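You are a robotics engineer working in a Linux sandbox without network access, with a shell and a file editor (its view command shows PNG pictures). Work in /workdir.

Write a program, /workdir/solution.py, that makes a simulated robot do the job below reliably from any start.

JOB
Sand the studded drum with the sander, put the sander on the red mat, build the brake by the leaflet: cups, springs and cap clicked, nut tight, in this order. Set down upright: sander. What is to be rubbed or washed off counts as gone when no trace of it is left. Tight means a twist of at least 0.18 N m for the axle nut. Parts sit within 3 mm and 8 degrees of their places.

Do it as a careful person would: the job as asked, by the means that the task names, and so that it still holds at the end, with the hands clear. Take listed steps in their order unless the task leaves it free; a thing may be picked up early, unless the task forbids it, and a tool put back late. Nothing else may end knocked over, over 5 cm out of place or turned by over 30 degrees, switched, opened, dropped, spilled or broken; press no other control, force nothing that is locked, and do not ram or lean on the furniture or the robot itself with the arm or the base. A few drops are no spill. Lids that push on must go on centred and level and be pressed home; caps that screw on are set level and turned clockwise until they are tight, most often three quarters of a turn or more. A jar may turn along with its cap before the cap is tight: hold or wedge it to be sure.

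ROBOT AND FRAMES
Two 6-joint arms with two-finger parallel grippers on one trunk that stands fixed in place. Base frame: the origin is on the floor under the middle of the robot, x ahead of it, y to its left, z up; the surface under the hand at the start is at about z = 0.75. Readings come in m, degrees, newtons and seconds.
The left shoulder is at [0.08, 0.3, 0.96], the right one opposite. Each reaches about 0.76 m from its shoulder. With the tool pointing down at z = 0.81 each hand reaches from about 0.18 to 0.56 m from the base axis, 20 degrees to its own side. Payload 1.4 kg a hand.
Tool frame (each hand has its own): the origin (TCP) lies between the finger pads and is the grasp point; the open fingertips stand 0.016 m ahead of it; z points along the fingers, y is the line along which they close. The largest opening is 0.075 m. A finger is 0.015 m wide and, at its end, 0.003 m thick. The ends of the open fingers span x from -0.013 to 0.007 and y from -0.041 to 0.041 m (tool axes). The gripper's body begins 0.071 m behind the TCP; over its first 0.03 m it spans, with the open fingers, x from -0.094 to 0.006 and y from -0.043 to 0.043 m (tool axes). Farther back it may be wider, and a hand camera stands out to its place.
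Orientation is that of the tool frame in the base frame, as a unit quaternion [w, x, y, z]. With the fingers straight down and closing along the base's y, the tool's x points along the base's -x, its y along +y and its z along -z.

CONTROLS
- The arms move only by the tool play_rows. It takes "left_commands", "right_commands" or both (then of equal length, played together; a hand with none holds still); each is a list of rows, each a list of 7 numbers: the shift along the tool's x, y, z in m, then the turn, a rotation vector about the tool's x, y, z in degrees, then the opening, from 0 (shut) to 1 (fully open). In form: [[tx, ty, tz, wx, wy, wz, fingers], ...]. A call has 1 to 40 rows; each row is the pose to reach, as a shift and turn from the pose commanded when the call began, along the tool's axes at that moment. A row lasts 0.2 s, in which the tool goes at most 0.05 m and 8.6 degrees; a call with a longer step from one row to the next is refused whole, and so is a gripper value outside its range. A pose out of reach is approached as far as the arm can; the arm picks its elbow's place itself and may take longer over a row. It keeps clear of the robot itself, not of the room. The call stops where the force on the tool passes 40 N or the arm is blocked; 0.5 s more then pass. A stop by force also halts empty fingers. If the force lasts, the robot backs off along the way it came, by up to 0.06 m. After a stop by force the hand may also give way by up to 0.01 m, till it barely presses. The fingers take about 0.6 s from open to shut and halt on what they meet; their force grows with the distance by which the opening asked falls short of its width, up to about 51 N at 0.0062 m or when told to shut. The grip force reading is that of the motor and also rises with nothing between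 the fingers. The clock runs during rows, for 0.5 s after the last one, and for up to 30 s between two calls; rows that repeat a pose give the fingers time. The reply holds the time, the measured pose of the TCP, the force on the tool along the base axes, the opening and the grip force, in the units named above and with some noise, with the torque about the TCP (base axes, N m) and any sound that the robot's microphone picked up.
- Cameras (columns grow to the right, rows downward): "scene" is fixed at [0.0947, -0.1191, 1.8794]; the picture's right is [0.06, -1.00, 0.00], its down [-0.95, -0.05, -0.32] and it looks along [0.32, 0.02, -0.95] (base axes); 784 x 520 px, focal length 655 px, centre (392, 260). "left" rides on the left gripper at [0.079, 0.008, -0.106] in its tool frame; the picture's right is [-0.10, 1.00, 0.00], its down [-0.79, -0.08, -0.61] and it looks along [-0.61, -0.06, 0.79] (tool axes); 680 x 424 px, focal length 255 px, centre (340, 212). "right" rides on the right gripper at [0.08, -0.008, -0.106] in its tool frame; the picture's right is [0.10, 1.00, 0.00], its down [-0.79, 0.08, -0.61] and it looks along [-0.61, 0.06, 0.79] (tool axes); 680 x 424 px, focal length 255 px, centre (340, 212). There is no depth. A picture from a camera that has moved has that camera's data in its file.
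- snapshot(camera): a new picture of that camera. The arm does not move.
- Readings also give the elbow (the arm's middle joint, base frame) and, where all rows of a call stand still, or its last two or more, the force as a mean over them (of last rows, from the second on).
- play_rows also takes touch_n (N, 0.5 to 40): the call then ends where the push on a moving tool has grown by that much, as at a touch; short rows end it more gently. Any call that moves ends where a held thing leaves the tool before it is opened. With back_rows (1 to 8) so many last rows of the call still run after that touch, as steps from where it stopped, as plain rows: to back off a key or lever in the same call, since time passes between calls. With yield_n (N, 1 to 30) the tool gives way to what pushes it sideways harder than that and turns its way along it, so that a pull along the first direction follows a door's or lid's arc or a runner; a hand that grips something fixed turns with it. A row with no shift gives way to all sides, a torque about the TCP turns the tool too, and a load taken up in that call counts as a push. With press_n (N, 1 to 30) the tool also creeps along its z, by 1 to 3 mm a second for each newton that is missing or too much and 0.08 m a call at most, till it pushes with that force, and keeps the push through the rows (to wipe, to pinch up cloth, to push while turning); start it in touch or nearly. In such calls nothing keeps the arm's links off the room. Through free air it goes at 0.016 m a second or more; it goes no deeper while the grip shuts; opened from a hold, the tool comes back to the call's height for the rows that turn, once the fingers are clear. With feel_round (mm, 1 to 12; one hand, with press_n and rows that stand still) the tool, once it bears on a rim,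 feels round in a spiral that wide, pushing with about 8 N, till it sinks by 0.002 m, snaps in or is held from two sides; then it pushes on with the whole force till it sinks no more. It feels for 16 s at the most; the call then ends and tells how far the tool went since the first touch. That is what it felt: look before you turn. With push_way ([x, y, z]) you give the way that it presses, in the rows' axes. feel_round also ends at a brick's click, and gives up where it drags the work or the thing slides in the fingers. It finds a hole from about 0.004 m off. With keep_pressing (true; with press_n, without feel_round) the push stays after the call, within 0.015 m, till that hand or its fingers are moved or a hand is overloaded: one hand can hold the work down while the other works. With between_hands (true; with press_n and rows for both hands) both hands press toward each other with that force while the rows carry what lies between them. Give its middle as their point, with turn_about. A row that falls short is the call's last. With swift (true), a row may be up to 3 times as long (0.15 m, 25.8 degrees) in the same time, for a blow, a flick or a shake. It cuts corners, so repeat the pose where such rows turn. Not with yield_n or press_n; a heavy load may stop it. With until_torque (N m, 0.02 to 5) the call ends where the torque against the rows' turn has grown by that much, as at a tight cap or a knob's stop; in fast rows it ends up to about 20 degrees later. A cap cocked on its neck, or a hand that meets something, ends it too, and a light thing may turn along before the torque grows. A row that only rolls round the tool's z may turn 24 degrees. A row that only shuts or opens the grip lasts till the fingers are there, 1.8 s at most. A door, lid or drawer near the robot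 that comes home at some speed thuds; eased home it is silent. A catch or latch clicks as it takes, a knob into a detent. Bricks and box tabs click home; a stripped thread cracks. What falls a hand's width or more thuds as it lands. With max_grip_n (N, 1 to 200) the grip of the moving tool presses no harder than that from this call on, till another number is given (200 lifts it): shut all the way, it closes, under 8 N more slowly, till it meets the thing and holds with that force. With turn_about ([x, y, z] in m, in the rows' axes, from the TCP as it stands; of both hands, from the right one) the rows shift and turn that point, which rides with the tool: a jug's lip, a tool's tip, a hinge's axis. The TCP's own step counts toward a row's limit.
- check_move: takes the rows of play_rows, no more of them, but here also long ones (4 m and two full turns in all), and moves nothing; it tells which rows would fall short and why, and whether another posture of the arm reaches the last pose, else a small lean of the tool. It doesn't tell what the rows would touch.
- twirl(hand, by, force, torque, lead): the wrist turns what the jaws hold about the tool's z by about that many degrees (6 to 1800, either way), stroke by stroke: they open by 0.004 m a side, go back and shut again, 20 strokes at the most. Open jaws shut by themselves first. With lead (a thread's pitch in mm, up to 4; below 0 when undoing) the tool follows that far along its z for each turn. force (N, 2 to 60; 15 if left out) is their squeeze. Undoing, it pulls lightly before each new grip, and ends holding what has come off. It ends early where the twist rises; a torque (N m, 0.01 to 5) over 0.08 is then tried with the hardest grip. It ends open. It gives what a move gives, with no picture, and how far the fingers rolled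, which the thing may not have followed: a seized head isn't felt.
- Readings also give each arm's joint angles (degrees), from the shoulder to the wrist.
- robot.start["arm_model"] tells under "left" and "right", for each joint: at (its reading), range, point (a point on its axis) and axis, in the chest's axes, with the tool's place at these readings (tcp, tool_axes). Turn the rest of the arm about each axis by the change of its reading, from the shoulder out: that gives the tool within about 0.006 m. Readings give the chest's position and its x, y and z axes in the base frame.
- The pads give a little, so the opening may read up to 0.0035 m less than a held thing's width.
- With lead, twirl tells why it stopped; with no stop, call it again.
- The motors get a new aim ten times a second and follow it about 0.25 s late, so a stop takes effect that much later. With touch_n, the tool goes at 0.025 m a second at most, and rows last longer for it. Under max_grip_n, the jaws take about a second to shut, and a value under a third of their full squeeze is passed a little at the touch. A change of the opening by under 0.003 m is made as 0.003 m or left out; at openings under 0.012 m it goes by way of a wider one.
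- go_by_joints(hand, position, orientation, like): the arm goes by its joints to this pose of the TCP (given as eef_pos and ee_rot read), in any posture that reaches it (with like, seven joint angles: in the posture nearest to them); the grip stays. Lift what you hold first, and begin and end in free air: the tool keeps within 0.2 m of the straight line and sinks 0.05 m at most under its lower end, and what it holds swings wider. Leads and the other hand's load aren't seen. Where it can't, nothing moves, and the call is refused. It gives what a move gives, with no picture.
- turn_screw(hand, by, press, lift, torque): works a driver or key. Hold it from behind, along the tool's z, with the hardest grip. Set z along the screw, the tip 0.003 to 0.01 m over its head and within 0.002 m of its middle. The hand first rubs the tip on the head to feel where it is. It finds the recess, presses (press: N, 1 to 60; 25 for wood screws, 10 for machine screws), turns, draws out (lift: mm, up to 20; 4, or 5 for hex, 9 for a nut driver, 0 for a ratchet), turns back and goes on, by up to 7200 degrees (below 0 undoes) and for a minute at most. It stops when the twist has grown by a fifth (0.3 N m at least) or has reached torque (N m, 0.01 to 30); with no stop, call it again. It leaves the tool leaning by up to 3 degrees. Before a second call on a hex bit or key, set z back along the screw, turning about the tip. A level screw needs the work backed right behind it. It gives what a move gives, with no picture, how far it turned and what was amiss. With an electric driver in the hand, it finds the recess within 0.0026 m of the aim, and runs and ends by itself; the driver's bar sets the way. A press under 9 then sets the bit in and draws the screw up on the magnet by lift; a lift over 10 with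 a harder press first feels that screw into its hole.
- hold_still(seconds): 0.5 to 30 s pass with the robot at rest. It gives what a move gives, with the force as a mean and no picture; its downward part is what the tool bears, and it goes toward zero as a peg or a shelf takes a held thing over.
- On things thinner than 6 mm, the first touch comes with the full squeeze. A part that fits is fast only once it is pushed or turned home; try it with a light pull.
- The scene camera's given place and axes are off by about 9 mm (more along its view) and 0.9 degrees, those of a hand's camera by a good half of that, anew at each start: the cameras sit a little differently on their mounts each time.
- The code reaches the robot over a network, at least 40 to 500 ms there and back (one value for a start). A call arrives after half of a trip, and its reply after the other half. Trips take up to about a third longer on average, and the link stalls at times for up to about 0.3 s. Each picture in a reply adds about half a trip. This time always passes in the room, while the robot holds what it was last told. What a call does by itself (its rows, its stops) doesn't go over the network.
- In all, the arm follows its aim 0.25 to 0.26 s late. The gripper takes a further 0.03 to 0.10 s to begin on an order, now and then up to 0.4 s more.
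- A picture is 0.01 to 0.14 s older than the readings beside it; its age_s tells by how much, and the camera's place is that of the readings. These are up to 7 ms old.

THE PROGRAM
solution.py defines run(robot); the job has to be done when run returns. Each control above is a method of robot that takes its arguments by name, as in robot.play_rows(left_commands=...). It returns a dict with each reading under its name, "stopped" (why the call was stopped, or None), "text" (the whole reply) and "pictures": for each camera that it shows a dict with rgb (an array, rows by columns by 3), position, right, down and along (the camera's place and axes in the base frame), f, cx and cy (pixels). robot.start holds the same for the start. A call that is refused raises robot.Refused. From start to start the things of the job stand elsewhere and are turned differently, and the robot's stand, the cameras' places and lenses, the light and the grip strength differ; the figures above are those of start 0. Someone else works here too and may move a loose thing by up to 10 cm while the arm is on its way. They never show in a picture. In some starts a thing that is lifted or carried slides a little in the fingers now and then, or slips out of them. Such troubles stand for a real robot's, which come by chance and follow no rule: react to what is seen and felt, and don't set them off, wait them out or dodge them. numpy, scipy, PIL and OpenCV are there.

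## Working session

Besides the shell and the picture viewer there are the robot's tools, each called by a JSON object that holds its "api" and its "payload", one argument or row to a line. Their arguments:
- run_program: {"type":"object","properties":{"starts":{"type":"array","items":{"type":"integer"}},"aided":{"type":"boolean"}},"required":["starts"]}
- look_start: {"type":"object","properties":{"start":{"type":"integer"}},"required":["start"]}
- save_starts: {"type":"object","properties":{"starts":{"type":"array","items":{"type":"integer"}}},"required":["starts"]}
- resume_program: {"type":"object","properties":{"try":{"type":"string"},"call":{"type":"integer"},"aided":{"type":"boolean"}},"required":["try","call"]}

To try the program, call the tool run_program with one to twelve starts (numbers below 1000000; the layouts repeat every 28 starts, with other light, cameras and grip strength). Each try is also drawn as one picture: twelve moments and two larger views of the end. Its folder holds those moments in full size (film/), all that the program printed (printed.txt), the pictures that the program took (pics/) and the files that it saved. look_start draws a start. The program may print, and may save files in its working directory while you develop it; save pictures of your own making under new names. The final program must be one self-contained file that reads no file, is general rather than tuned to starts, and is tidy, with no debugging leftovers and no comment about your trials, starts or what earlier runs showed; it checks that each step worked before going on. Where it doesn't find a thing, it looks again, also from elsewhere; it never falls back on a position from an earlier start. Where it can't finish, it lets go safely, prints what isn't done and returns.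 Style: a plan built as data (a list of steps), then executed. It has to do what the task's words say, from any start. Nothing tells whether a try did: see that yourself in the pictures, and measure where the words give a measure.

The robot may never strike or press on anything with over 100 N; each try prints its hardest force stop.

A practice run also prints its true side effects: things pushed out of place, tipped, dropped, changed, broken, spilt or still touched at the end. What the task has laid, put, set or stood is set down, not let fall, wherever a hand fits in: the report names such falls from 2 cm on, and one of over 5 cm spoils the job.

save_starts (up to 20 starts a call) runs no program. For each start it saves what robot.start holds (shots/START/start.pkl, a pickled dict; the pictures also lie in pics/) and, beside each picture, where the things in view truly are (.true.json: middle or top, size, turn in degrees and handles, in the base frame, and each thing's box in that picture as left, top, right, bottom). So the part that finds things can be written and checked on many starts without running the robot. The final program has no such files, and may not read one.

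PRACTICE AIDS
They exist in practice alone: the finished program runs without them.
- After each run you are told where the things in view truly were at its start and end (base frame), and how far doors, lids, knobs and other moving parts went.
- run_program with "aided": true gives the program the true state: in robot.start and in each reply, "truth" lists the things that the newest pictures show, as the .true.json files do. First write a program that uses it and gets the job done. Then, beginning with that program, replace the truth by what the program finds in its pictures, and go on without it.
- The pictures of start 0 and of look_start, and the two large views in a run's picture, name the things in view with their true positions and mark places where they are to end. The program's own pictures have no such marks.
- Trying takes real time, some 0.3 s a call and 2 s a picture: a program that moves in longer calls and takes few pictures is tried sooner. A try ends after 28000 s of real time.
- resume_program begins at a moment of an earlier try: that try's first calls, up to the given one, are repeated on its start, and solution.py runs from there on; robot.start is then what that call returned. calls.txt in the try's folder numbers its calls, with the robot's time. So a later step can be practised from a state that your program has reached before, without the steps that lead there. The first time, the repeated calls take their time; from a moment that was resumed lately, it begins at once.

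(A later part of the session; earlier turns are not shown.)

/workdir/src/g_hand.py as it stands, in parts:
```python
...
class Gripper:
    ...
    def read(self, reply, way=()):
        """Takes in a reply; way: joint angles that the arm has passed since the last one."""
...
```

```bash
cd /workdir && cat src/i_kinds.py
```

```text
# ---------------------------------------------------------------------------------------------
# Kinds of things, and the ways to take hold of them.
# ---------------------------------------------------------------------------------------------


@dataclass(eq=False)
class Grasp:
    pose: np.ndarray    # of the tool, in the thing's frame
    width: float
    cost: float = 0.0
    last: float = 0.0   # the further cost of fitting the thing with this grasp
    above: float = 0.0  # how far above its seat the thing has to be let go
    roll: float = 0.0   # how far the jaws roll the thing about its x as they shut


@functools.cache
def pinch(floor, pitch, depth=11.0):
    """The tool at a pitch, gripping the z axis `depth` ahead of the TCP, with the fingertips down to floor."""
    pose = ry(180 - pitch) @ shift(z=-depth)
    return shift(z=floor - apply(pose, FINGER_CORNERS)[:, 2].min()) @ pose


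def touch(height, pitch, opening=0.0):
    """The tool at a pitch, with the lower edge of its fingertips at a height on the z axis."""
    return Grasp(shift(z=height) @ ry(180 - pitch) @ shift(*-TIP_EDGE), opening, (pitch / 30) ** 2)


TIP_EDGE = np.array([4.6, 0.0, 16.7])
PITCHES = (0, 10, 20, 28, 35, 42, 48, 54, 61, 66)
ALL_PITCHES = (-42, -30, -15, *PITCHES)   # what lies close to the robot is taken with the fingers pointing back


def upright_grasps(width, floor, depth=11.0, cost=0.0, **costs):
    return [Grasp(pinch(floor, pitch, depth), width, cost + (pitch < 0), **costs) for pitch in ALL_PITCHES]


def spins(count):
    return rz(np.arange(count) * 360 / count)


# Paints: the mix of the logarithms of red, green and blue that is about 1 higher on a thing than on the bench.
PAINTS = {"olive": (-10.8, 24.7, -14.8), "white": (0.5, 0.6, 0.9), "grey": (-3.0, 0, 3.0), "shiny": (-0.9, 0.5, 1.9), "black": (-1.7, -0.3, 1.1),
          "dark": (-0.9, -0.4, 0.1), "red": (1.9, -3.8, 1.9), "yellow": (-2.2, 4.4, -2.2), "brass": (-5.5, 11, -5.5),
          "tan": (2.5, 1.5, 0), "rust": (3.0, 0, -2.0), "copper": (4.5, -14, 9.5)}


@dataclass(eq=False)
class Kind:
    name: str
    shape: Shape
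    paint: str
    turns: np.ndarray   # under which it looks the same
    grasps: list = ()
    spare: float = 12.0  # how much wider than itself the jaws come down on it
    weight: float = 0.0
    touches: list = ()   # of the fingertips, to press it home
    tugs: list = ()      # pinches that are good only to draw it along
    lies: list = (np.eye(4),)   # the poses in which it rests
    faint: int = 1              # how hard it is to tell by its paint
    nearby: list = (np.eye(4),)   # the steps from a place that its paint shows, at which its edges are tried
    waist: float = np.inf       # beyond this, along its x, it is dark

    def points(self):
        size = np.ptp(self.shape.faces)
        return cloud(self.shape.faces, 1.6 if size < 150 else 2.2 if size < 300 else 8)

    def middle(self):
        return (self.points.min(0) + self.points.max(0)) / 2


def shoe_grasps(face):
    """Across the rim and lining; face: -1 for the shoe that lies turned over."""
    return [Grasp(rz(face * angle) @ shift(y=-69.8 * face) @ rz(way) @ pinch(3.6, pitch), 6.0, abs(angle) / 80 + (pitch < 0))
            for angle in (-26, -13, 13, 26) for way in (0, 180) for pitch in ALL_PITCHES[:-2]]


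def spring_grasps():
    """The coil has six flats; a grip on two of them cannot roll."""
    rolls = {30: 0.0, 90: 0.0, 150: 0.0, 120: 1.5, 50: 1.0, 72: 1.0, 108: 1.0, 15: 1.5, 0: 1.5}
    return [Grasp(shift(x) @ rx(roll) @ pinch(floor, pitch, 13), 9.6, abs(x) / 60 + (3 + floor) / 3 + rolls[abs(roll)],
                  0.0 if abs(roll) == 30 else np.inf)
            for roll in {sign * roll for roll in rolls for sign in (1, -1)}
            for x, floor in ((0, -3), (0, -1.5), (-12, -3), (-12, -1.5), (-20, -3), (-20, -1.5), (-25, -3), (0, 0))
            for pitch in PITCHES[1:-2]]


SPRING_TUGS = [Grasp(shift(x) @ rx(roll) @ rz(skew) @ pinch(-4, pitch, 14), width + abs(skew) * slope, abs(skew) / 60 + abs(x) / 30)
               for x, width, slope in ((0, 22, 0.5), (-14, 22, 0.5), (-32, 20, 0.3), (-39, 20, 0.15))
               for roll in (72, -72, 120, -120, 180) for skew in range(-70, 71, 10) for pitch in (20, 35, 42, 46, 50)]
CYLINDER_TUGS = [Grasp(shift(-15, 0, BARREL_HEIGHT) @ rx(tilt) @ rz(skew) @ ry(180 - pitch) @ shift(z=-13), 16 + abs(skew) / 4,
                       abs(tilt) / 60 + abs(skew) / 30)
                 for tilt in range(-60, 61, 10) for skew in (0, -10, 10, -20, 20) for pitch in range(6, 87, 8)]


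PLATE = Kind("plate", PLATE_SHAPE, "olive", spins(1))
LEAFLET = Kind("leaflet", LEAFLET_SHAPE, "white", spins(1), nearby=[shift(x, y) for x in (-25, 0, 25, 50) for y in (-25, 0, 25)])
RACK = Kind("rack", RACK_SHAPE, "tan", spins(2))
STAND = Kind("stand", STAND_SHAPE, "tan", spins(2))
MAT = Kind("red mat", MAT_SHAPE, "red", spins(2))
SANDER = Kind("sander", SANDER_SHAPE, "yellow", spins(2),
              [Grasp(rz(90) @ pinch(18, pitch, 6), 57.0, last=abs(pitch - 30) / 15) for pitch in PITCHES]
              + upright_grasps(28, 18, 6, last=2.5))
CYLINDER = Kind("wheel cylinder", CYLINDER_SHAPE, "copper", spins(2),
                [Grasp(shift(x, 0, BARREL_HEIGHT) @ rx(tilt) @ pinch(-4 if tilt else -7, pitch, 9), 21.7,
                       abs(tilt) / 60 + abs(x) / 6 + (pitch < 0), (abs(tilt) > 15) / 2 if abs(tilt) < 30 and not x else np.inf,
                       roll=tilt * abs(tilt) / 62)
                 for x in (0, -12) for tilt in (0, -12, 12, -22, 22, -35, 35) for pitch in ALL_PITCHES], tugs=CYLINDER_TUGS, waist=13.2, faint=2)
RIGHT_SHOE = Kind("right shoe", SHOE_SHAPE, "black", spins(1), shoe_grasps(1), lies=[shift(z=14)])
LEFT_SHOE = Kind("left shoe", SHOE_SHAPE.placed(rx(180)), "black", spins(1), shoe_grasps(-1), lies=[shift(z=14)])
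SHOES = (RIGHT_SHOE, LEFT_SHOE)
CUP = Kind("cup", CUP_SHAPE, "brass", spins(24),
           [grasp for floor in (2.5, 5) for grasp in upright_grasps(17, floor, cost=floor / 10)]
           + upright_grasps(17, 8, 13, cost=1.0, last=2.0, above=5.5),
           touches=[touch(12, pitch) for pitch in PITCHES[1:]])
SPRING = Kind("spring", SPRING_SHAPE, "red", spins(2), spring_grasps(), 7.0, lies=[shift(z=5.2) @ rx(72), shift(z=16.2)], tugs=SPRING_TUGS,
              touches=[replace(straddle, pose=rx(roll) @ rz(skew) @ straddle.pose, cost=straddle.cost + abs(skew) / 30 + abs(roll) / 15)
                       for skew in (0, -15, 15, -30, 30) for roll in (0, -8, 8) for pitch in PITCHES[1:]
                       for straddle in [touch(3.5, pitch, 6.0 / np.cos(np.radians(skew)))]])
BEARING = Kind("bearing", BEARING_SHAPE, "grey", spins(24), upright_grasps(42, 2.5) + upright_grasps(42, 7, 13, cost=0.5, above=7.0),
               touches=[touch(12, pitch, 29) for pitch in PITCHES])
SPACER = Kind("spacer", SPACER_SHAPE, "dark", spins(24), upright_grasps(26.7, 20, 6))
DRUM = Kind("drum", DRUM_SHAPE, "grey rust", spins(4), 
            [Grasp(rz(skew) @ grasp.pose, grasp.width, abs(skew) / 30) for skew in (0, -12, 12) for grasp in upright_grasps(55.6, 73, 5)],
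            faint=2, nearby=rz(np.arange(0, 90, 18)))
WASHER = Kind("washer", WASHER_SHAPE, "grey shiny", spins(24), 
              upright_grasps(32, -1.5, 13, above=4.0) + upright_grasps(32, 0, 13, cost=0.5, above=2.5), 8.0,
              lies=[np.eye(4), shift(z=12)])
NUT = Kind("nut", NUT_SHAPE, "brass", spins(6), upright_grasps(21.8, 2.5))
CAP = Kind("cap", CAP_SHAPE, "grey shiny", spins(24), upright_grasps(49.7, 10, 8), touches=[touch(30, pitch) for pitch in PITCHES[1:]],
           tugs=[Grasp(shift(x) @ pinch(floor, pitch, 14), 50, abs(x) / 8) for x in (0, -4, -8) for floor in (12, 16, 19) for pitch in range(50, 61, 2)])



def tipped(kind, roll, width, floor, turns=1):
    """The kind of a thing that has fallen over about its x; it is taken along that axis."""
    shape = kind.shape.placed(rx(roll))
    grasps = [replace(grasp, pose=rz(way) @ grasp.pose) for way in (90, -90) for grasp in upright_grasps(width, floor)]
    points = shape.faces.reshape(-1, 3)
    shape = shape.placed(shift(0, -(points[:, 1].min() + points[:, 1].max()) / 2, -points[:, 2].min()))
    return Kind(kind.name, shape, kind.paint, spins(turns), grasps, waist=kind.waist, faint=kind.faint)


TIPPED = (tipped(CUP, 90, 17, 2.5, 2), tipped(NUT, 90, 25, 4, 2), tipped(SPACER, 90, 26.7, 6, 2), tipped(CYLINDER, 94.5, 37.9, 4),
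          tipped(SANDER, 93, 60, 8), tipped(SANDER, 180, 60, 10, 2))
```

```bash
cd /workdir && tmp/lg 067_30 385 425 "sink|level|sits|bear|on |HEARD|FAILED|route|took" 170; echo; tmp/lg 067_35 365 416 "sink|level|sits|bear|on |HEARD|FAILED|route|took" 170
```

```text
[394] on [0.3 -0.9 3 ]
[395] bear 14 [2.1 -0.6 6.8] [2.2 -0.1 -1.2]
[396] bear 20 [-0.3 0.3 3.2] [1.8 -0.2 -1.2]
[397] bear 25 [0.8 -0.4 5.3] [1.3 -2.2 -2 ]
[398] bear 30 [4.8 -1 4.7] [2.5 -0.7 -1.6]
[401] sits [1.3 0.4 -0.8] 1.5 T[481,120,61]/90/27
[409] on [-0 -0.1 5.2]
[410] bear 14 [5.3 -2.4 4.9] [1.7 -0.8 -2.2]
[411] bear 20 [-7 1.1 3.8] [0.3 -2.1 -3 ]
[412] bear 25 [5.8 -1.4 4.2] [2 -0.6 -2.5]
[413] bear 30 [0.7 -0.2 5.6] [-0.4 -2 -3 ]
[416] sits [0.4 -0.1 -0.5] 47.8 T[482,120,61]/90/37
[422] sits [0.5 0 -0.2] 42.4 T[482,120,61]/90/37
[422] FAILED click the far spring in the spring sat askew fit:2896 press_home:2881 check_seat:2851
[424] route spring 7.3 210 r438@[481 115 65]:3.8 r438@[202 101 17]:0.3 r89@[202 101 17]:0.5 r89@[478 115 67]:0.6

[367] on [-0.4 -0.9 3.5]
[368] bear 14 [-7.3 0 3.6] [-1.3 -2.6 -0.5]
[369] bear 20 [-0.8 0.1 4.5] [0.1 0.3 -0 ]
[370] bear 25 [6.8 0 2 ] [-0.1 -1.5 2.2]
[371] bear 30 stopped in row 7 (left hand): the arm was blocked (hand on s [-1.7 0.6 2.1] [-2.8 -5.9 1.8]
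[375] sits [-3 0.9 -1.6] 0.7 T[581,72,61]/-90/33
[380] on [-0.3 0 4.8]
[381] bear 14 [-5.1 0.8 6.1] [-1.1 -2.5 -1.6]
[382] bear 20 [-7.8 0.1 0 ] [-0.3 1 -0.4]
[383] bear 25 [-6.8 0.6 2.6] [-1.5 -1.3 -1.6]
[384] bear 30 [3.6 -0.2 3.1] [-0.8 -1.3 -0.2]
[387] sits [-3 1 -1.6] 0.9 T[581,72,61]/-90/34
[394] on [-1 0.3 4.2]
[395] bear 14 [-5.4 0.9 3.8] [-0.8 -0.5 -1.2]
[396] bear 20 [7.3 0.1 2.1] [-1.4 -3.1 0.5]
[397] bear 25 [-4.9 0.3 2.3] [-1.6 -3 -0.8]
[398] bear 30 [-2.9 -0.2 2.3] [-0.7 -1.2 0.4]
[401] sits [-2.8 0.8 -1.4] 1.0 T[582,71,61]/-90/33
[406] on [-0.1 -0.6 3.7]
[407] bear 14 [-3.4 1.8 5.9] [-1.8 -2.7 -1.1]
[408] bear 20 [4.4 2.3 5.5] [-1.1 -2.7 -0.2]
[409] bear 25 [-1 -1.5 1.5] [-1.5 -3.4 0.5]
[410] bear 30 stopped in row 7 (left hand): the arm was blocked (hand on s [-0.3 -0.1 1.6] [-2.1 -5.7 1 ]
[414] sits [-2.9 0.7 -1.4] 0.7 T[581,70,61]/-90/34
[414] FAILED click the far spring in the spring does not go home fit:2896 press_home:2891
```

```bash
cd /workdir && cat src/n_drum.py
```

```text
# ---------------------------------------------------------------------------------------------
# The drum is too heavy for one hand. It is slid to where both reach it and carried by two studs.
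# ---------------------------------------------------------------------------------------------

STUD_GRASPS = np.array([rz(45) @ shift(STUD) @ rz(180 + skew) @ pinch(68.5, pitch, 12)
                        for skew in (0, -10, 10, -20, 20) for pitch in (53, 57, 61, 66)])   # else the hands come too near each other
STUD_COSTS = np.repeat([0, 0.05, 0.05, 0.2, 0.2], 4)
BOTH_GRASPS = spins(2)[:, None] @ STUD_GRASPS
CARRY_HEIGHT, DRUM_RADIUS, BORE_FOOT, STUD_GRIP = SPINDLE_TOP + 16, 94.0, 41.0, 76.0
MOVABLE = (NUT, BEARING, CAP)
PAYLOAD, TRIM_RANGE = 13.7, np.array([10, 10, 0, 4, 4, 0])


def carry_plan(cell, drum, places, costs):
    """The best of some places to lift the drum from, with each hand's grasp and the pose to seat it in."""
    rooms = [cell.room(hand, [drum]) for hand in cell.hands]
    seats = cell.plate.pose @ shift(z=DRUM_FOOT) @ spins(36)

    def strains(poses):
        high = poses.copy()
        high[:, 2, 3] = CARRY_HEIGHT
        return np.stack([strain(room.joints(np.stack([poses, high])[:, :, None] @ grasps)).max(0) + STUD_COSTS
                         for room, grasps in zip(rooms, BOTH_GRASPS)], 1)

    picks, ends = strains(places), strains(seats)
    bounds, checked = costs + picks.min(2).sum(1), np.zeros(len(places), bool)
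    while bounds.min() < np.inf:
        k = bounds.argmin()
        for room, grasps, own in zip(rooms, BOTH_GRASPS, picks[k]) if not checked[k] else ():
            tools = places[k] @ grasps
            gaps = np.minimum(room.free(tools, 20), room.free(backed(tools, 45), 20))
            own += np.where(gaps > 6, np.clip(1 - gaps / 20, 0, 1), np.inf)
        both = picks[k] + ends
        turned = np.abs(wrap(angle_of(*seats[:, :2, 0].T) - heading(places[k, :3, 0]))) / 200
        totals = both.min(2).sum(1) + turned
        if checked[k]:
            LOG("carry plan", bounds[k], apply(inv(cell.plate.pose), places[k, :3, 3]), heading(places[k, :3, 0]), both[totals.argmin()].argmin(1), totals.argmin() * 10)
            return places[k], BOTH_GRASPS[[0, 1], both[totals.argmin()].argmin(1)], seats[totals.argmin()]
        bounds[k], checked[k] = costs[k] + totals.min(), True
    return None


def path_gaps(drum, goals, points):
    """How near some points come to the drum on its straight way to each of some spots."""
    ways, points = goals - drum.pose[:2, 3], points - drum.pose[:2, 3]
    shares = np.clip(ways @ points.T / np.maximum(np.square(ways).sum(1, keepdims=True), 1), 0, 1)
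    return np.linalg.norm(points - shares[..., None] * ways[:, None], axis=2).min(1) - DRUM_RADIUS


def in_the_way(cell, drum, goals):
    return {thing: path_gaps(drum, goals, apply(thing.pose, thing.kind.points[::len(thing.kind.points) // 400 + 1])[:, :2])
            for thing in cell.things if thing is not drum and not thing.holder}


def lifting_place(cell, drum):
    """Where to slide the drum to; small things that lie in the way count against a spot."""
    spots = apply(cell.plate.pose, np.mgrid[-170:41:15, -260:-99:15, 0:1].reshape(3, -1).T)[:, :2]
    costs = np.linalg.norm(spots - drum.pose[:2, 3], axis=1) / 400
    for thing, gaps in in_the_way(cell, drum, spots).items():
        costs += np.where(gaps > min(10, gaps.max() - 2), np.clip(1 - gaps / 25, 0, 1) / 2, 1.5 if thing.kind in MOVABLE else np.inf)
    spots, costs = spots[costs < np.inf], costs[costs < np.inf]
    turns = np.arange(-45, 315, 10)
    places = np.array([shift(*spot) @ rz(heading(drum.pose[:3, 0]) + turns) for spot in spots]).reshape(-1, 4, 4)
    plan = carry_plan(cell, drum, places, np.add.outer(costs, np.abs(wrap(turns, 90)) / 90).ravel())
    if plan is None:
        raise Failed("there is no place where both hands can lift the drum")
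    return plan[0] @ rz(-90 * round(heading((inv(drum.pose) @ plan[0])[:3, 0]) / 90))


def slide_drum(cell, drum, goal):
    """Draws the drum along the bench by its hub."""
    pairs = [(hand, grasp) for hand in cell.hands for grasp in DRUM.grasps]
    holds = Holds({hand: cell.room(hand, [drum]) for hand in cell.hands}, pairs, np.stack([drum.pose, goal])[:, None] @ DRUM.turns,
                  DRUM.spare, [grasp.cost for _, grasp in pairs])
    for turned, pair in zip(*np.unravel_index(holds.costs.sum(0).argsort(None)[:80], holds.costs.shape[1:])):
        hand, grasp = pairs[pair]
        if holds.costs[:, turned, pair].sum() < np.inf and holds.rooms[hand].free(holds.places[:, turned] @ grasp.pose, 70).min() > 6:
            break
    else:
        raise Failed("no hand can slide the drum")
    goal = goal @ DRUM.turns[turned]
    grip(cell, drum, Leg(hand, grasp, drum.pose @ DRUM.turns[turned], goal, True))
    force, hand.bears = 6.0, GRIP_POINT
    for _ in range(40):
        before, rest = drum.pose, pose_step(inv(drum.pose) @ goal) * [1, 1, 0, 0, 0, 1]
        distance = np.linalg.norm(rest[:2])
        LOG("slide", force, rest, hand.force, TT(drum))
        if distance < 6 and abs(rest[5]) < 5:
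            break
        level = shift(*before[:2, 3]) @ rz(heading(before[:3, 0]))
        hand.push = force * level[:3, :3] @ rest[:3] / max(distance, 8)
        step = step_pose(np.r_[rest[:3] * min(1, 15 / distance), 0, 0, np.clip(rest[5], -10, 10)])
        if hand.jump(hand.lead([hand.joints_for(tool_for(hand, level @ step))])[0]):
            break
        moved = np.linalg.norm(pose_step(inv(before) @ drum.pose))
        force = min(force + np.clip((8 - moved) / 5, -1, 1), 13)
    hand.push = np.zeros(3)
    hand.jump(hand.joints.copy())
    let_go(hand, DRUM.spare)
    drum.put(shift(*drum.pose[:2, 3]) @ rz(heading(drum.pose[:3, 0])), RESTING)
    cell.back_off(hand, 50)
    if not cell.look(hand, [drum], 16):
        raise Lost(drum)


class Yoke:
    """Both hands as one holder of the drum."""

    def __init__(self, cell, drum):
        self.cell, self.drum, self.hands, self.trim = cell, drum, cell.hands, np.zeros(6)
        self.place, self.holds = drum.pose, [inv(drum.pose) @ hand.pose for hand in cell.hands]

    def frame(self, x):
        poses, motions = zip(*(hand.frame(x) for hand in self.hands))
        points = [apply(pose, GRIP_POINT) for pose in poses]
        moves = [motion[:3].T + np.cross(np.radians(motion[3:].T), point) for motion, point in zip(motions, points)]
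        middle, span = (points[0] + points[1]) / 2, points[0] - points[1]
        axis, up = unit(span), unit(np.cross(span, poses[1][:3, 1] - poses[0][:3, 1]))
        pose = shift(*middle)
        pose[:3, :3] = np.c_[axis, np.cross(up, axis), up]
        spin = (np.degrees(np.cross(span, moves[0] - moves[1])) / (span @ span)
                + np.outer(axis @ (motions[0][3:] + motions[1][3:]), axis) / 2)
        return pose, np.c_[(moves[0] + moves[1]) / 2 - np.cross(np.radians(spin), middle), spin].T

    def step(self, goal, calm=True):
        """The hands, in turn, take the aims that bring the drum to a pose; calm: it is left to come to rest."""
        middle = shift(*apply(goal, [0, 0, STUD_GRIP]))
        command, now = middle @ step_pose(self.trim) @ inv(middle) @ goal, self.drum.pose
        for hand, hold in zip(self.hands, self.holds):
            way, target = hand.joints_for(goal @ hold) - hand.joints_for(now @ hold), hand.joints_for(command @ hold)
            hand.ahead = np.clip(0.4 * hand.ahead + 2 * way, -FRICTION, FRICTION)
            trouble = hand.jump(target + hand.ahead - hand.burden(target) / STIFFNESS)
            self.cell.other(hand).read(hand.reply)
            if trouble or hand.opening < STUD_WIDTH / 2:
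                raise Lost(self.drum)
        if calm:
            reply = self.cell.robot.hold_still(seconds=0.5)
            for hand in self.hands:
                hand.read(reply)
        LOG("y", *[p.round(1) for p in [pose_step(inv(self.cell.plate.pose) @ x) for x in (goal, self.drum.pose)]], *[(round(float(h.weight), 1), h.force.round().astype(int).tolist(), int(h.joints[2])) for h in self.hands], TT(self.drum))

    def learn(self, goal, gain=0.5):
        """Corrects the hands' shares of the weight, and the trim, by how far the drum hangs from a pose."""
        middle, pose = shift(*apply(goal, [0, 0, STUD_GRIP])), self.drum.pose
        miss = pose_step(inv(middle) @ goal @ inv(pose) @ middle)
        self.trim = np.clip(self.trim + gain * miss * [1, 1, 0, 1, 1, 0], -TRIM_RANGE, TRIM_RANGE)
        for hand, hold in zip(self.hands, self.holds):
            low = apply(goal @ hold, GRIP_POINT)[2] - apply(pose @ hold, GRIP_POINT)[2]
            hand.weight = min(hand.weight + np.clip(0.08 * gain * low, -1.5, 1.5), PAYLOAD)

    def go(self, goal, pace=25.0):
        start = self.drum.pose
        count = int(np.ceil(row_count(start, goal, pace)))
        for k in range(1, count + 1):
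            pose = between(start, goal, k / count)
            self.step(pose, k == count)
            self.learn(pose, 0.25)

    def settle(self, goal, tolerance, tries):
        """Tolerances: sideways at the drum's bore, in height, and of its tilt. Tells whether they were met."""
        for attempt in range(tries + 1):
            miss = pose_step(inv(goal @ shift(z=BORE_FOOT)) @ self.drum.pose @ shift(z=BORE_FOOT))
            met = np.less([np.hypot(*miss[:2]), abs(miss[2]), np.hypot(*miss[3:5])], tolerance).all()
            if met or attempt == tries:
                return met
            self.learn(goal)
            self.step(goal)

    def look(self):
        self.drum.loosen([0.3, 0.3, 0.3, 0.3, 0.5, 0.3])
        for camera in *self.hands, self.cell.watcher:
            self.cell.look(camera, [self.drum])

    def bear(self, weights):
        """Takes up the drum's weight, or gives it over to what is under the drum."""
        pose = self.drum.pose
        for weight in weights:
            for hand in self.hands:
                hand.weight, hand.push = weight, np.zeros(3)
            self.step(pose, False)


class Lowering(Insertion):
    """The insertion of the drum, which hangs in the yoke."""

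    taps, capture = 45, 1.8

    def at(self, height, aside=(0, 0)):
        return self.cell.plate.pose @ shift(*aside, height) @ self.goal

    def look(self):
        self.hand.look()

    def hover(self, height, aside, tolerance, tries):
        self.hand.settle(self.at(height, aside), (*tolerance, 1.0), tries)

    def approach(self):
        yoke, top = self.hand, CARRY_HEIGHT - DRUM_FOOT
        yoke.go(shift(z=CARRY_HEIGHT - self.thing.pose[2, 3]) @ self.thing.pose)
        yoke.settle(shift(z=CARRY_HEIGHT - self.thing.pose[2, 3]) @ self.thing.pose, (10, 6, 3), 4)
        yoke.go(self.at(top))
        for height, tolerance in ((top, 5), (top - 42, 3), (self.seat.entry + 18, 1.5)):
            yoke.go(self.at(height))
            self.look()
            self.hover(height, (0, 0), (tolerance, 4), 6)
        return np.eye(2) / 3

    def tap(self, aside, look):
        """Once the drum has met the spacer, it is rubbed about on it."""
        if self.off[2] > self.seat.entry + 3:
            return super().tap(aside, look)
        for _ in range(2):
            self.hand.learn(self.at(self.off[2], aside))
            while not self.well_in and self.sink(aside, step=5) > 1.5:
                pass

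    def rise(self, height, aside):
        for hand in self.cell.hands:
            hand.push = np.zeros(3)
        self.hand.step(self.at(height, aside))

    def sink(self, aside, force=3.0, step=8.0):
        before = self.off[2]
        for hand in self.cell.hands:
            hand.push = -(force - 2) / 2 * UP
        self.hand.step(self.at(max(before - step, -2), aside))
        return before - self.off[2]

    def withdraw(self):
        """Takes the drum back to where it stood."""
        yoke = self.hand
        self.rise(self.off[2], self.off[:2])
        for pose in (self.at(CARRY_HEIGHT - DRUM_FOOT), shift(z=CARRY_HEIGHT) @ yoke.place, shift(z=15) @ yoke.place):
            yoke.go(pose)
        yoke.go(shift(z=-2) @ yoke.place, 6)
        yoke.bear((7, 3, 0))


def take_drum(cell, drum, place, grasps):
    drum.base = drum.base @ inv(drum.pose) @ place
    for hand, grasp in zip(cell.hands, grasps):
        cell.travel(hand, backed(drum.pose @ grasp, 45), 40)
        if not cell.look(hand, [drum], 24):
            raise Lost(drum)
        hand.go(backed(drum.pose @ grasp, 30), 12, STUD_WIDTH + 10)
        cell.look(hand, [drum])
        beside = drum.pose @ shift(*4 * unit(apply(grasp, GRIP_POINT)[:2])) @ grasp   # clear of the hub
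        hand.settle(backed(beside, 24), GRIP_POINT, (1.5, 3), 4)
        hand.go(beside, 6)
        if hand.settle(drum.pose @ grasp, GRIP_POINT, (1.5, 1.2)) > 4:
            raise Lost(drum)
        hand.play([hand.aim], 0)
        LOG("stud", pose_step(inv(drum.pose @ grasp) @ hand.pose), hand.opening)
        hand.stays, hand.bears = True, GRIP_POINT
        if not -5 < hand.opening - STUD_WIDTH < 3:
            raise Lost(drum)
    yoke = Yoke(cell, drum)
    cell.hands[0].read(cell.hands[1].reply)
    drum.put(inv(yoke.frame(cell.belief.mean)[0]) @ drum.pose, [1, 1, 1, 0.5, 1, 1], yoke)
    yoke.look()
    return yoke


def leave_drum(cell, drum, pose, holder, sigma):
    """The hands let go of the studs and draw back."""
    hands = [hand for hand in cell.hands if hand.stays]
    for hand in hands:
        hand.weight, hand.push, hand.stays = 0.0, np.zeros(3), False
        hand.jump(hand.joints.copy())
    for hand in hands:
        hand.play([hand.aim], STUD_WIDTH + 10)
    drum.put(pose, sigma, holder)
    for hand in hands:
        cell.back_off(hand, 45)
```

```bash
cd /workdir && tmp/lg 067_30 355 394 "sink|level|sits|bear|on |HEARD|FAILED|route|took" 170; echo; tmp/lg 067_35 325 367 "sink|level|sits|bear|on |HEARD|FAILED|route|took" 170; echo;  tmp/lg 067_35 415 470 "sink|level|sits|bear|on |HEARD|FAILED|route|took|STEP" 170
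```

```text
[359] route spring 1.5 33 r89@[204 97 17]:0.8 r89@[479 115 67]:0.7
[368] took spring right off [-0.3 1 0.3 -0.1 0 -0.4] opening 8.6 [-0.4 1.5 0.2]
[370] route spring 1.1 1 r1@[206 96 53]:0.0 r1@[479 115 67]:1.1
[380] sink [0 0.] 3.0 [-3.4 1.2 0.9] [0.2 0 0.4] [-0.1 0.7 4.7] T[479,120,63]/90/0 
[384] sits [-2.6 0.1 1.1] 1.1 T[479,120,63]/90/0
[394] on [0.3 -0.9 3 ]

[325] sink [0 1.] 3.0 [2.4 0.6 6.6] [-0.1 -0.6 -0 ] [-4.7 -0.1 5.8] T[548,127,76]/-125/2 
[326] sink [0 1.] 3.0 [2.2 -0.7 6.7] [-0.5 -0.8 0 ] [0.9 -0.1 7.9] T[548,127,76]/-125/2 
[328] sink [0 -1.] 3.0 [-0.6 -0.7 -0.6] [0.3 -0.3 -0.2] [-2.7 0.1 4.3] T[545,126,68]/-126/3 
[329] HEARD snap
[329] bear 14 [-6.1 0.6 4.7] [-0.3 -0.4 -1.7]
[334] route spring 4.1 47 l942@[583 271 16]:2.4 l942@[579 69 67]:1.7
[341] took spring left off [0.2 -2 -1 0.3 -0.3 -0.3] opening 8.4 [-2.2 0.4 0.5]
[343] route spring 2.0 1 l1@[586 268 53]:0.0 l1@[579 69 67]:2.0
[352] sink [0 0.] 3.0 [-1 3 -0.1] [0.5 0.1 0.3] [-0.5 0.3 4.9] T[581,73,62]/-89/1 
[356] sits [-2.1 0 -2.2] 1.2 T[581,72,61]/-90/32
[367] on [-0.4 -0.9 3.5]

[417] sits [-2.9 1.1 -1.3] 1.0 T[581,70,61]/-90/34
[423] on [-0.3 -0.4 3.4]
[424] bear 14 [-1.9 0.2 4.5] [-1.6 -1.6 -0.7]
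[425] bear 20 [-1.4 0.6 3.4] [-1.5 -1.7 -0.7]
[426] bear 25 [-8 0.8 4.2] [-1.1 -1.6 -0.6]
[427] bear 30 [-0.7 0.6 1.5] [-1.5 -2.9 1 ]
[430] sits [-2.9 0.7 -1.1] 1.3 T[581,70,61]/-90/33
[436] on [-1.3 0.3 4.6]
[437] bear 14 [0.2 0.9 6.7] [-2 -2.3 -1.7]
[438] bear 20 [8.1 -1 1.8] [-0.9 -0.7 0.4]
[439] bear 25 [-8.6 0.3 2.9] [-1.3 -2.2 -1.5]
[440] bear 30 [-7.5 1.3 0.8] [1.8 -2.6 -0.1]
[443] sits [-2.6 0.8 -0.9] 1.3 T[582,70,61]/-90/33
[449] on [-0.1 0.1 3.9]
[450] bear 14 [4.7 1.1 6.6] [-1.8 -2.4 -0.7]
[451] bear 20 [-7.1 -0.8 1.3] [-0.4 0.3 -0.1]
[452] bear 25 [1.5 0.2 4 ] [-0.3 -0.2 0.3]
[453] bear 30 stopped in row 8 (left hand): the arm was blocked (hand on s [-0.7 -0.1 1.4] [-1.9 -3.7 0.3]
[457] sits [-2.7 0.7 -1.2] 0.9 T[582,70,61]/-90/33
[464] on [0.5 -0 3.8]
[465] bear 14 [0 0.5 5.7] [-1.3 -1.5 -1.1]
[466] bear 20 [1.8 2.4 6.2] [-1.3 -2.2 -0.5]
[467] bear 25 [-4.2 1.1 4 ] [-1.7 -2.3 -1 ]
[468] bear 30 stopped in row 7 (left hand): the arm was blocked (hand on s [-1.9 1.5 2.5] [-1.4 -2.2 0.8]
```

```bash
cd /workdir && cat > tmp/sp.py <<'E'
import re,glob,sys
for f in sorted(glob.glob('runs/0[56]*/log.txt')):
    L=open(f).read().split('\n'); on=False; out=''
    for l in L:
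        if 'STEP' in l:
            if on and out: print(f[5:16],out)
            on='spring in' in l; out=''
        if not on: continue
        if ' route ' in l: g=l.split()[5] if 0 else ''
        if ' sink ' in l:
            m=re.findall(r'\[([^\]]*)\]',l); v=m[2].split(); last=f' ({v[0]},{v[1]},{v[2]})'; out=re.sub(r' \([^)]*\)$','',out)+last
        if ' bear ' in l: out+=' b'+l.split()[2]
        if 'HEARD' in l and 'snap' in l: out+=' SNAP'
        if '] on ' in l: out+=' |on'
        if ' sits ' in l: out+=' t'+l.split('/')[-1]
        if 'FAILED' in l: out+=' F'
    if on and out: print(f[5:16],out)
E
python tmp/sp.py | cut -c1-150 | tail -60
```

```text
059_start0/  (0.1,0.1,0.5) |on SNAP b14
059_start0/  (-0.6,-0.1,2.3) b14 b20 SNAP b25
060_start1/  (-1.3,-0.4,0.4) |on b14 b20 SNAP b25
060_start1/  F F F F F (-1.4,-1.4,2.4) SNAP b14
061_start21  (-1.6,0.6,-6.4) t141 |on b14 b20 b25 t161 |on b14 b20 b25 b30 t157 |on b14 b20 b25 b30 t172 t172 t172 t172 F F F F F F F F
061_start23  F (0.5,0.6,1.6) t155 |on b14 b20 b25 b30 t160 |on b14 b20 b25 b30 t151 t151 t151 t151 |on b14 b20 b25 b30 t157 F t157 |on b14 b20 b25 b30
061_start24  (0.9,0.4,0.9) t0 SNAP |on b14 b20 b25 b30
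061_start24  (-0.7,-0.4,1.5) SNAP b14
061_start25  F F F (-0.7,1.3,1.8) t58 |on b14 b20 b25 b30 t153 |on b14 b20 b25 b30 t154 |on b14 b20 b25 b30 t163 t163 t163 t163 t[562] FAILED click th
061_start27  (0.1,-0.1,0.6) t0 SNAP |on b14 b20 b25 b30
061_start27  F F F (-1.2,0.2,1.8) SNAP b14
061_start6/  (1.5,1.4,0.1) t0 SNAP |on b14 b20
061_start6/  F F F F F F F F
062_start23  F (0.,0.4,1.1) t0 F t0 F t0 F t0 F t0 F t0 F t0 F t0 F t0 F t0 F t0 F t0 F F
063_start21  (0.4,0.5,-0.1) t0 |on b14 SNAP b20
063_start21  F F F SNAP (0.3,-1.6,0.2)
064_start25  F F (-0.3,1.1,-0.) t0 SNAP |on b14 b20 b25 b30
064_start25  (-1.1,1.1,1.1) b14 SNAP b20
067_start30  (-3.4,1.2,0.9) t0 |on b14 b20 b25 b30 t27 |on b14 b20 b25 b30 t37 t37 F (0.1,-0.3,1.5) t0 F t0 |on b14 b20 b25 b30 t33 F t33 t33 F (0.1,0
067_start30  (-0.8,0.3,2.4) b14 SNAP b20
067_start32  F (-0.4,0.6,0.5) t0 |on SNAP b14
067_start32  (-0.2,0.7,1.) SNAP b14
067_start33  (1.,-1.2,2.3) t0 SNAP |on
067_start33  SNAP (-0.7,0.8,0.2)
067_start35  (-1.,3.,-0.1) t32 |on b14 b20 b25 b30 t33 |on b14 b20 b25 b30 t34 |on b14 b20 b25 b30 t33 |on b14 b20 b25 b30 t34 F t34 |on b14 b20 b25 b
067_start35  (-0.1,-1.2,2.) SNAP b14
067_start38  (0.,0.7,0.1) t0 SNAP |on
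067_start38  (0.2,1.1,2.1) b14 SNAP b20
067_start40  (0.1,1.4,-0.3) t0 |on SNAP b14
067_start40  (0.7,-1.5,2.9) SNAP b14
067_start43  (2.1,0.9,2.4) t0 F t0 t0 SNAP |on
067_start43  (-1.,1.3,1.6) SNAP b14
```

```bash
cd /workdir && grep -l "spring" runs/0[345]*/log.txt | while read f; do n=$(grep -c "bear " $f); [ $n -gt 0 ] && echo $f $n $(grep -E "route spring" $f | tail -1 | cut -c1-90); done | head -20; tmp/lg 067_35 470 560 "sits|HEARD|FAILED|route|STEP" 130
```

```text
runs/030_start24/log.txt 1 [35] route spring 0.8 1 l0@[345 102 52]:0.0 l0@[507 71 66]:0.8
runs/059_start0/log.txt 14 [583] route spring 0.6 1 r0@[ 400 -196 52]:0.0 r0@[511 25 66]:0.6
[472] sits [-2.9 0.7 -1.1] 1.2 T[581,69,61]/-90/33
[472] FAILED click the far spring in the spring does not go home fit:2896 press_home:2891
[475] sits [-2.9 0.2 -1.1] 1.3 T[581,69,61]/-90/33
[487] sits [-3 0.7 -1.3] 1.0 T[581,70,61]/-90/34
[501] sits [-2.9 0.6 -1.2] 0.9 T[581,69,61]/-90/33
[520] sits [-3.3 0.7 -1.2] 0.9 T[581,69,61]/-90/35
[536] sits [-3.4 0.7 -1.1] 1.5 T[581,69,61]/-90/35
[536] FAILED click the far spring in the spring does not go home fit:2896 press_home:2891
[539] sits [-3.3 1.5 -0.8] 1.7 T[581,69,61]/-90/35
[545] sits [-1.9 -0.5 -1 ] 25.7 T[581,69,61]/-90/35
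```

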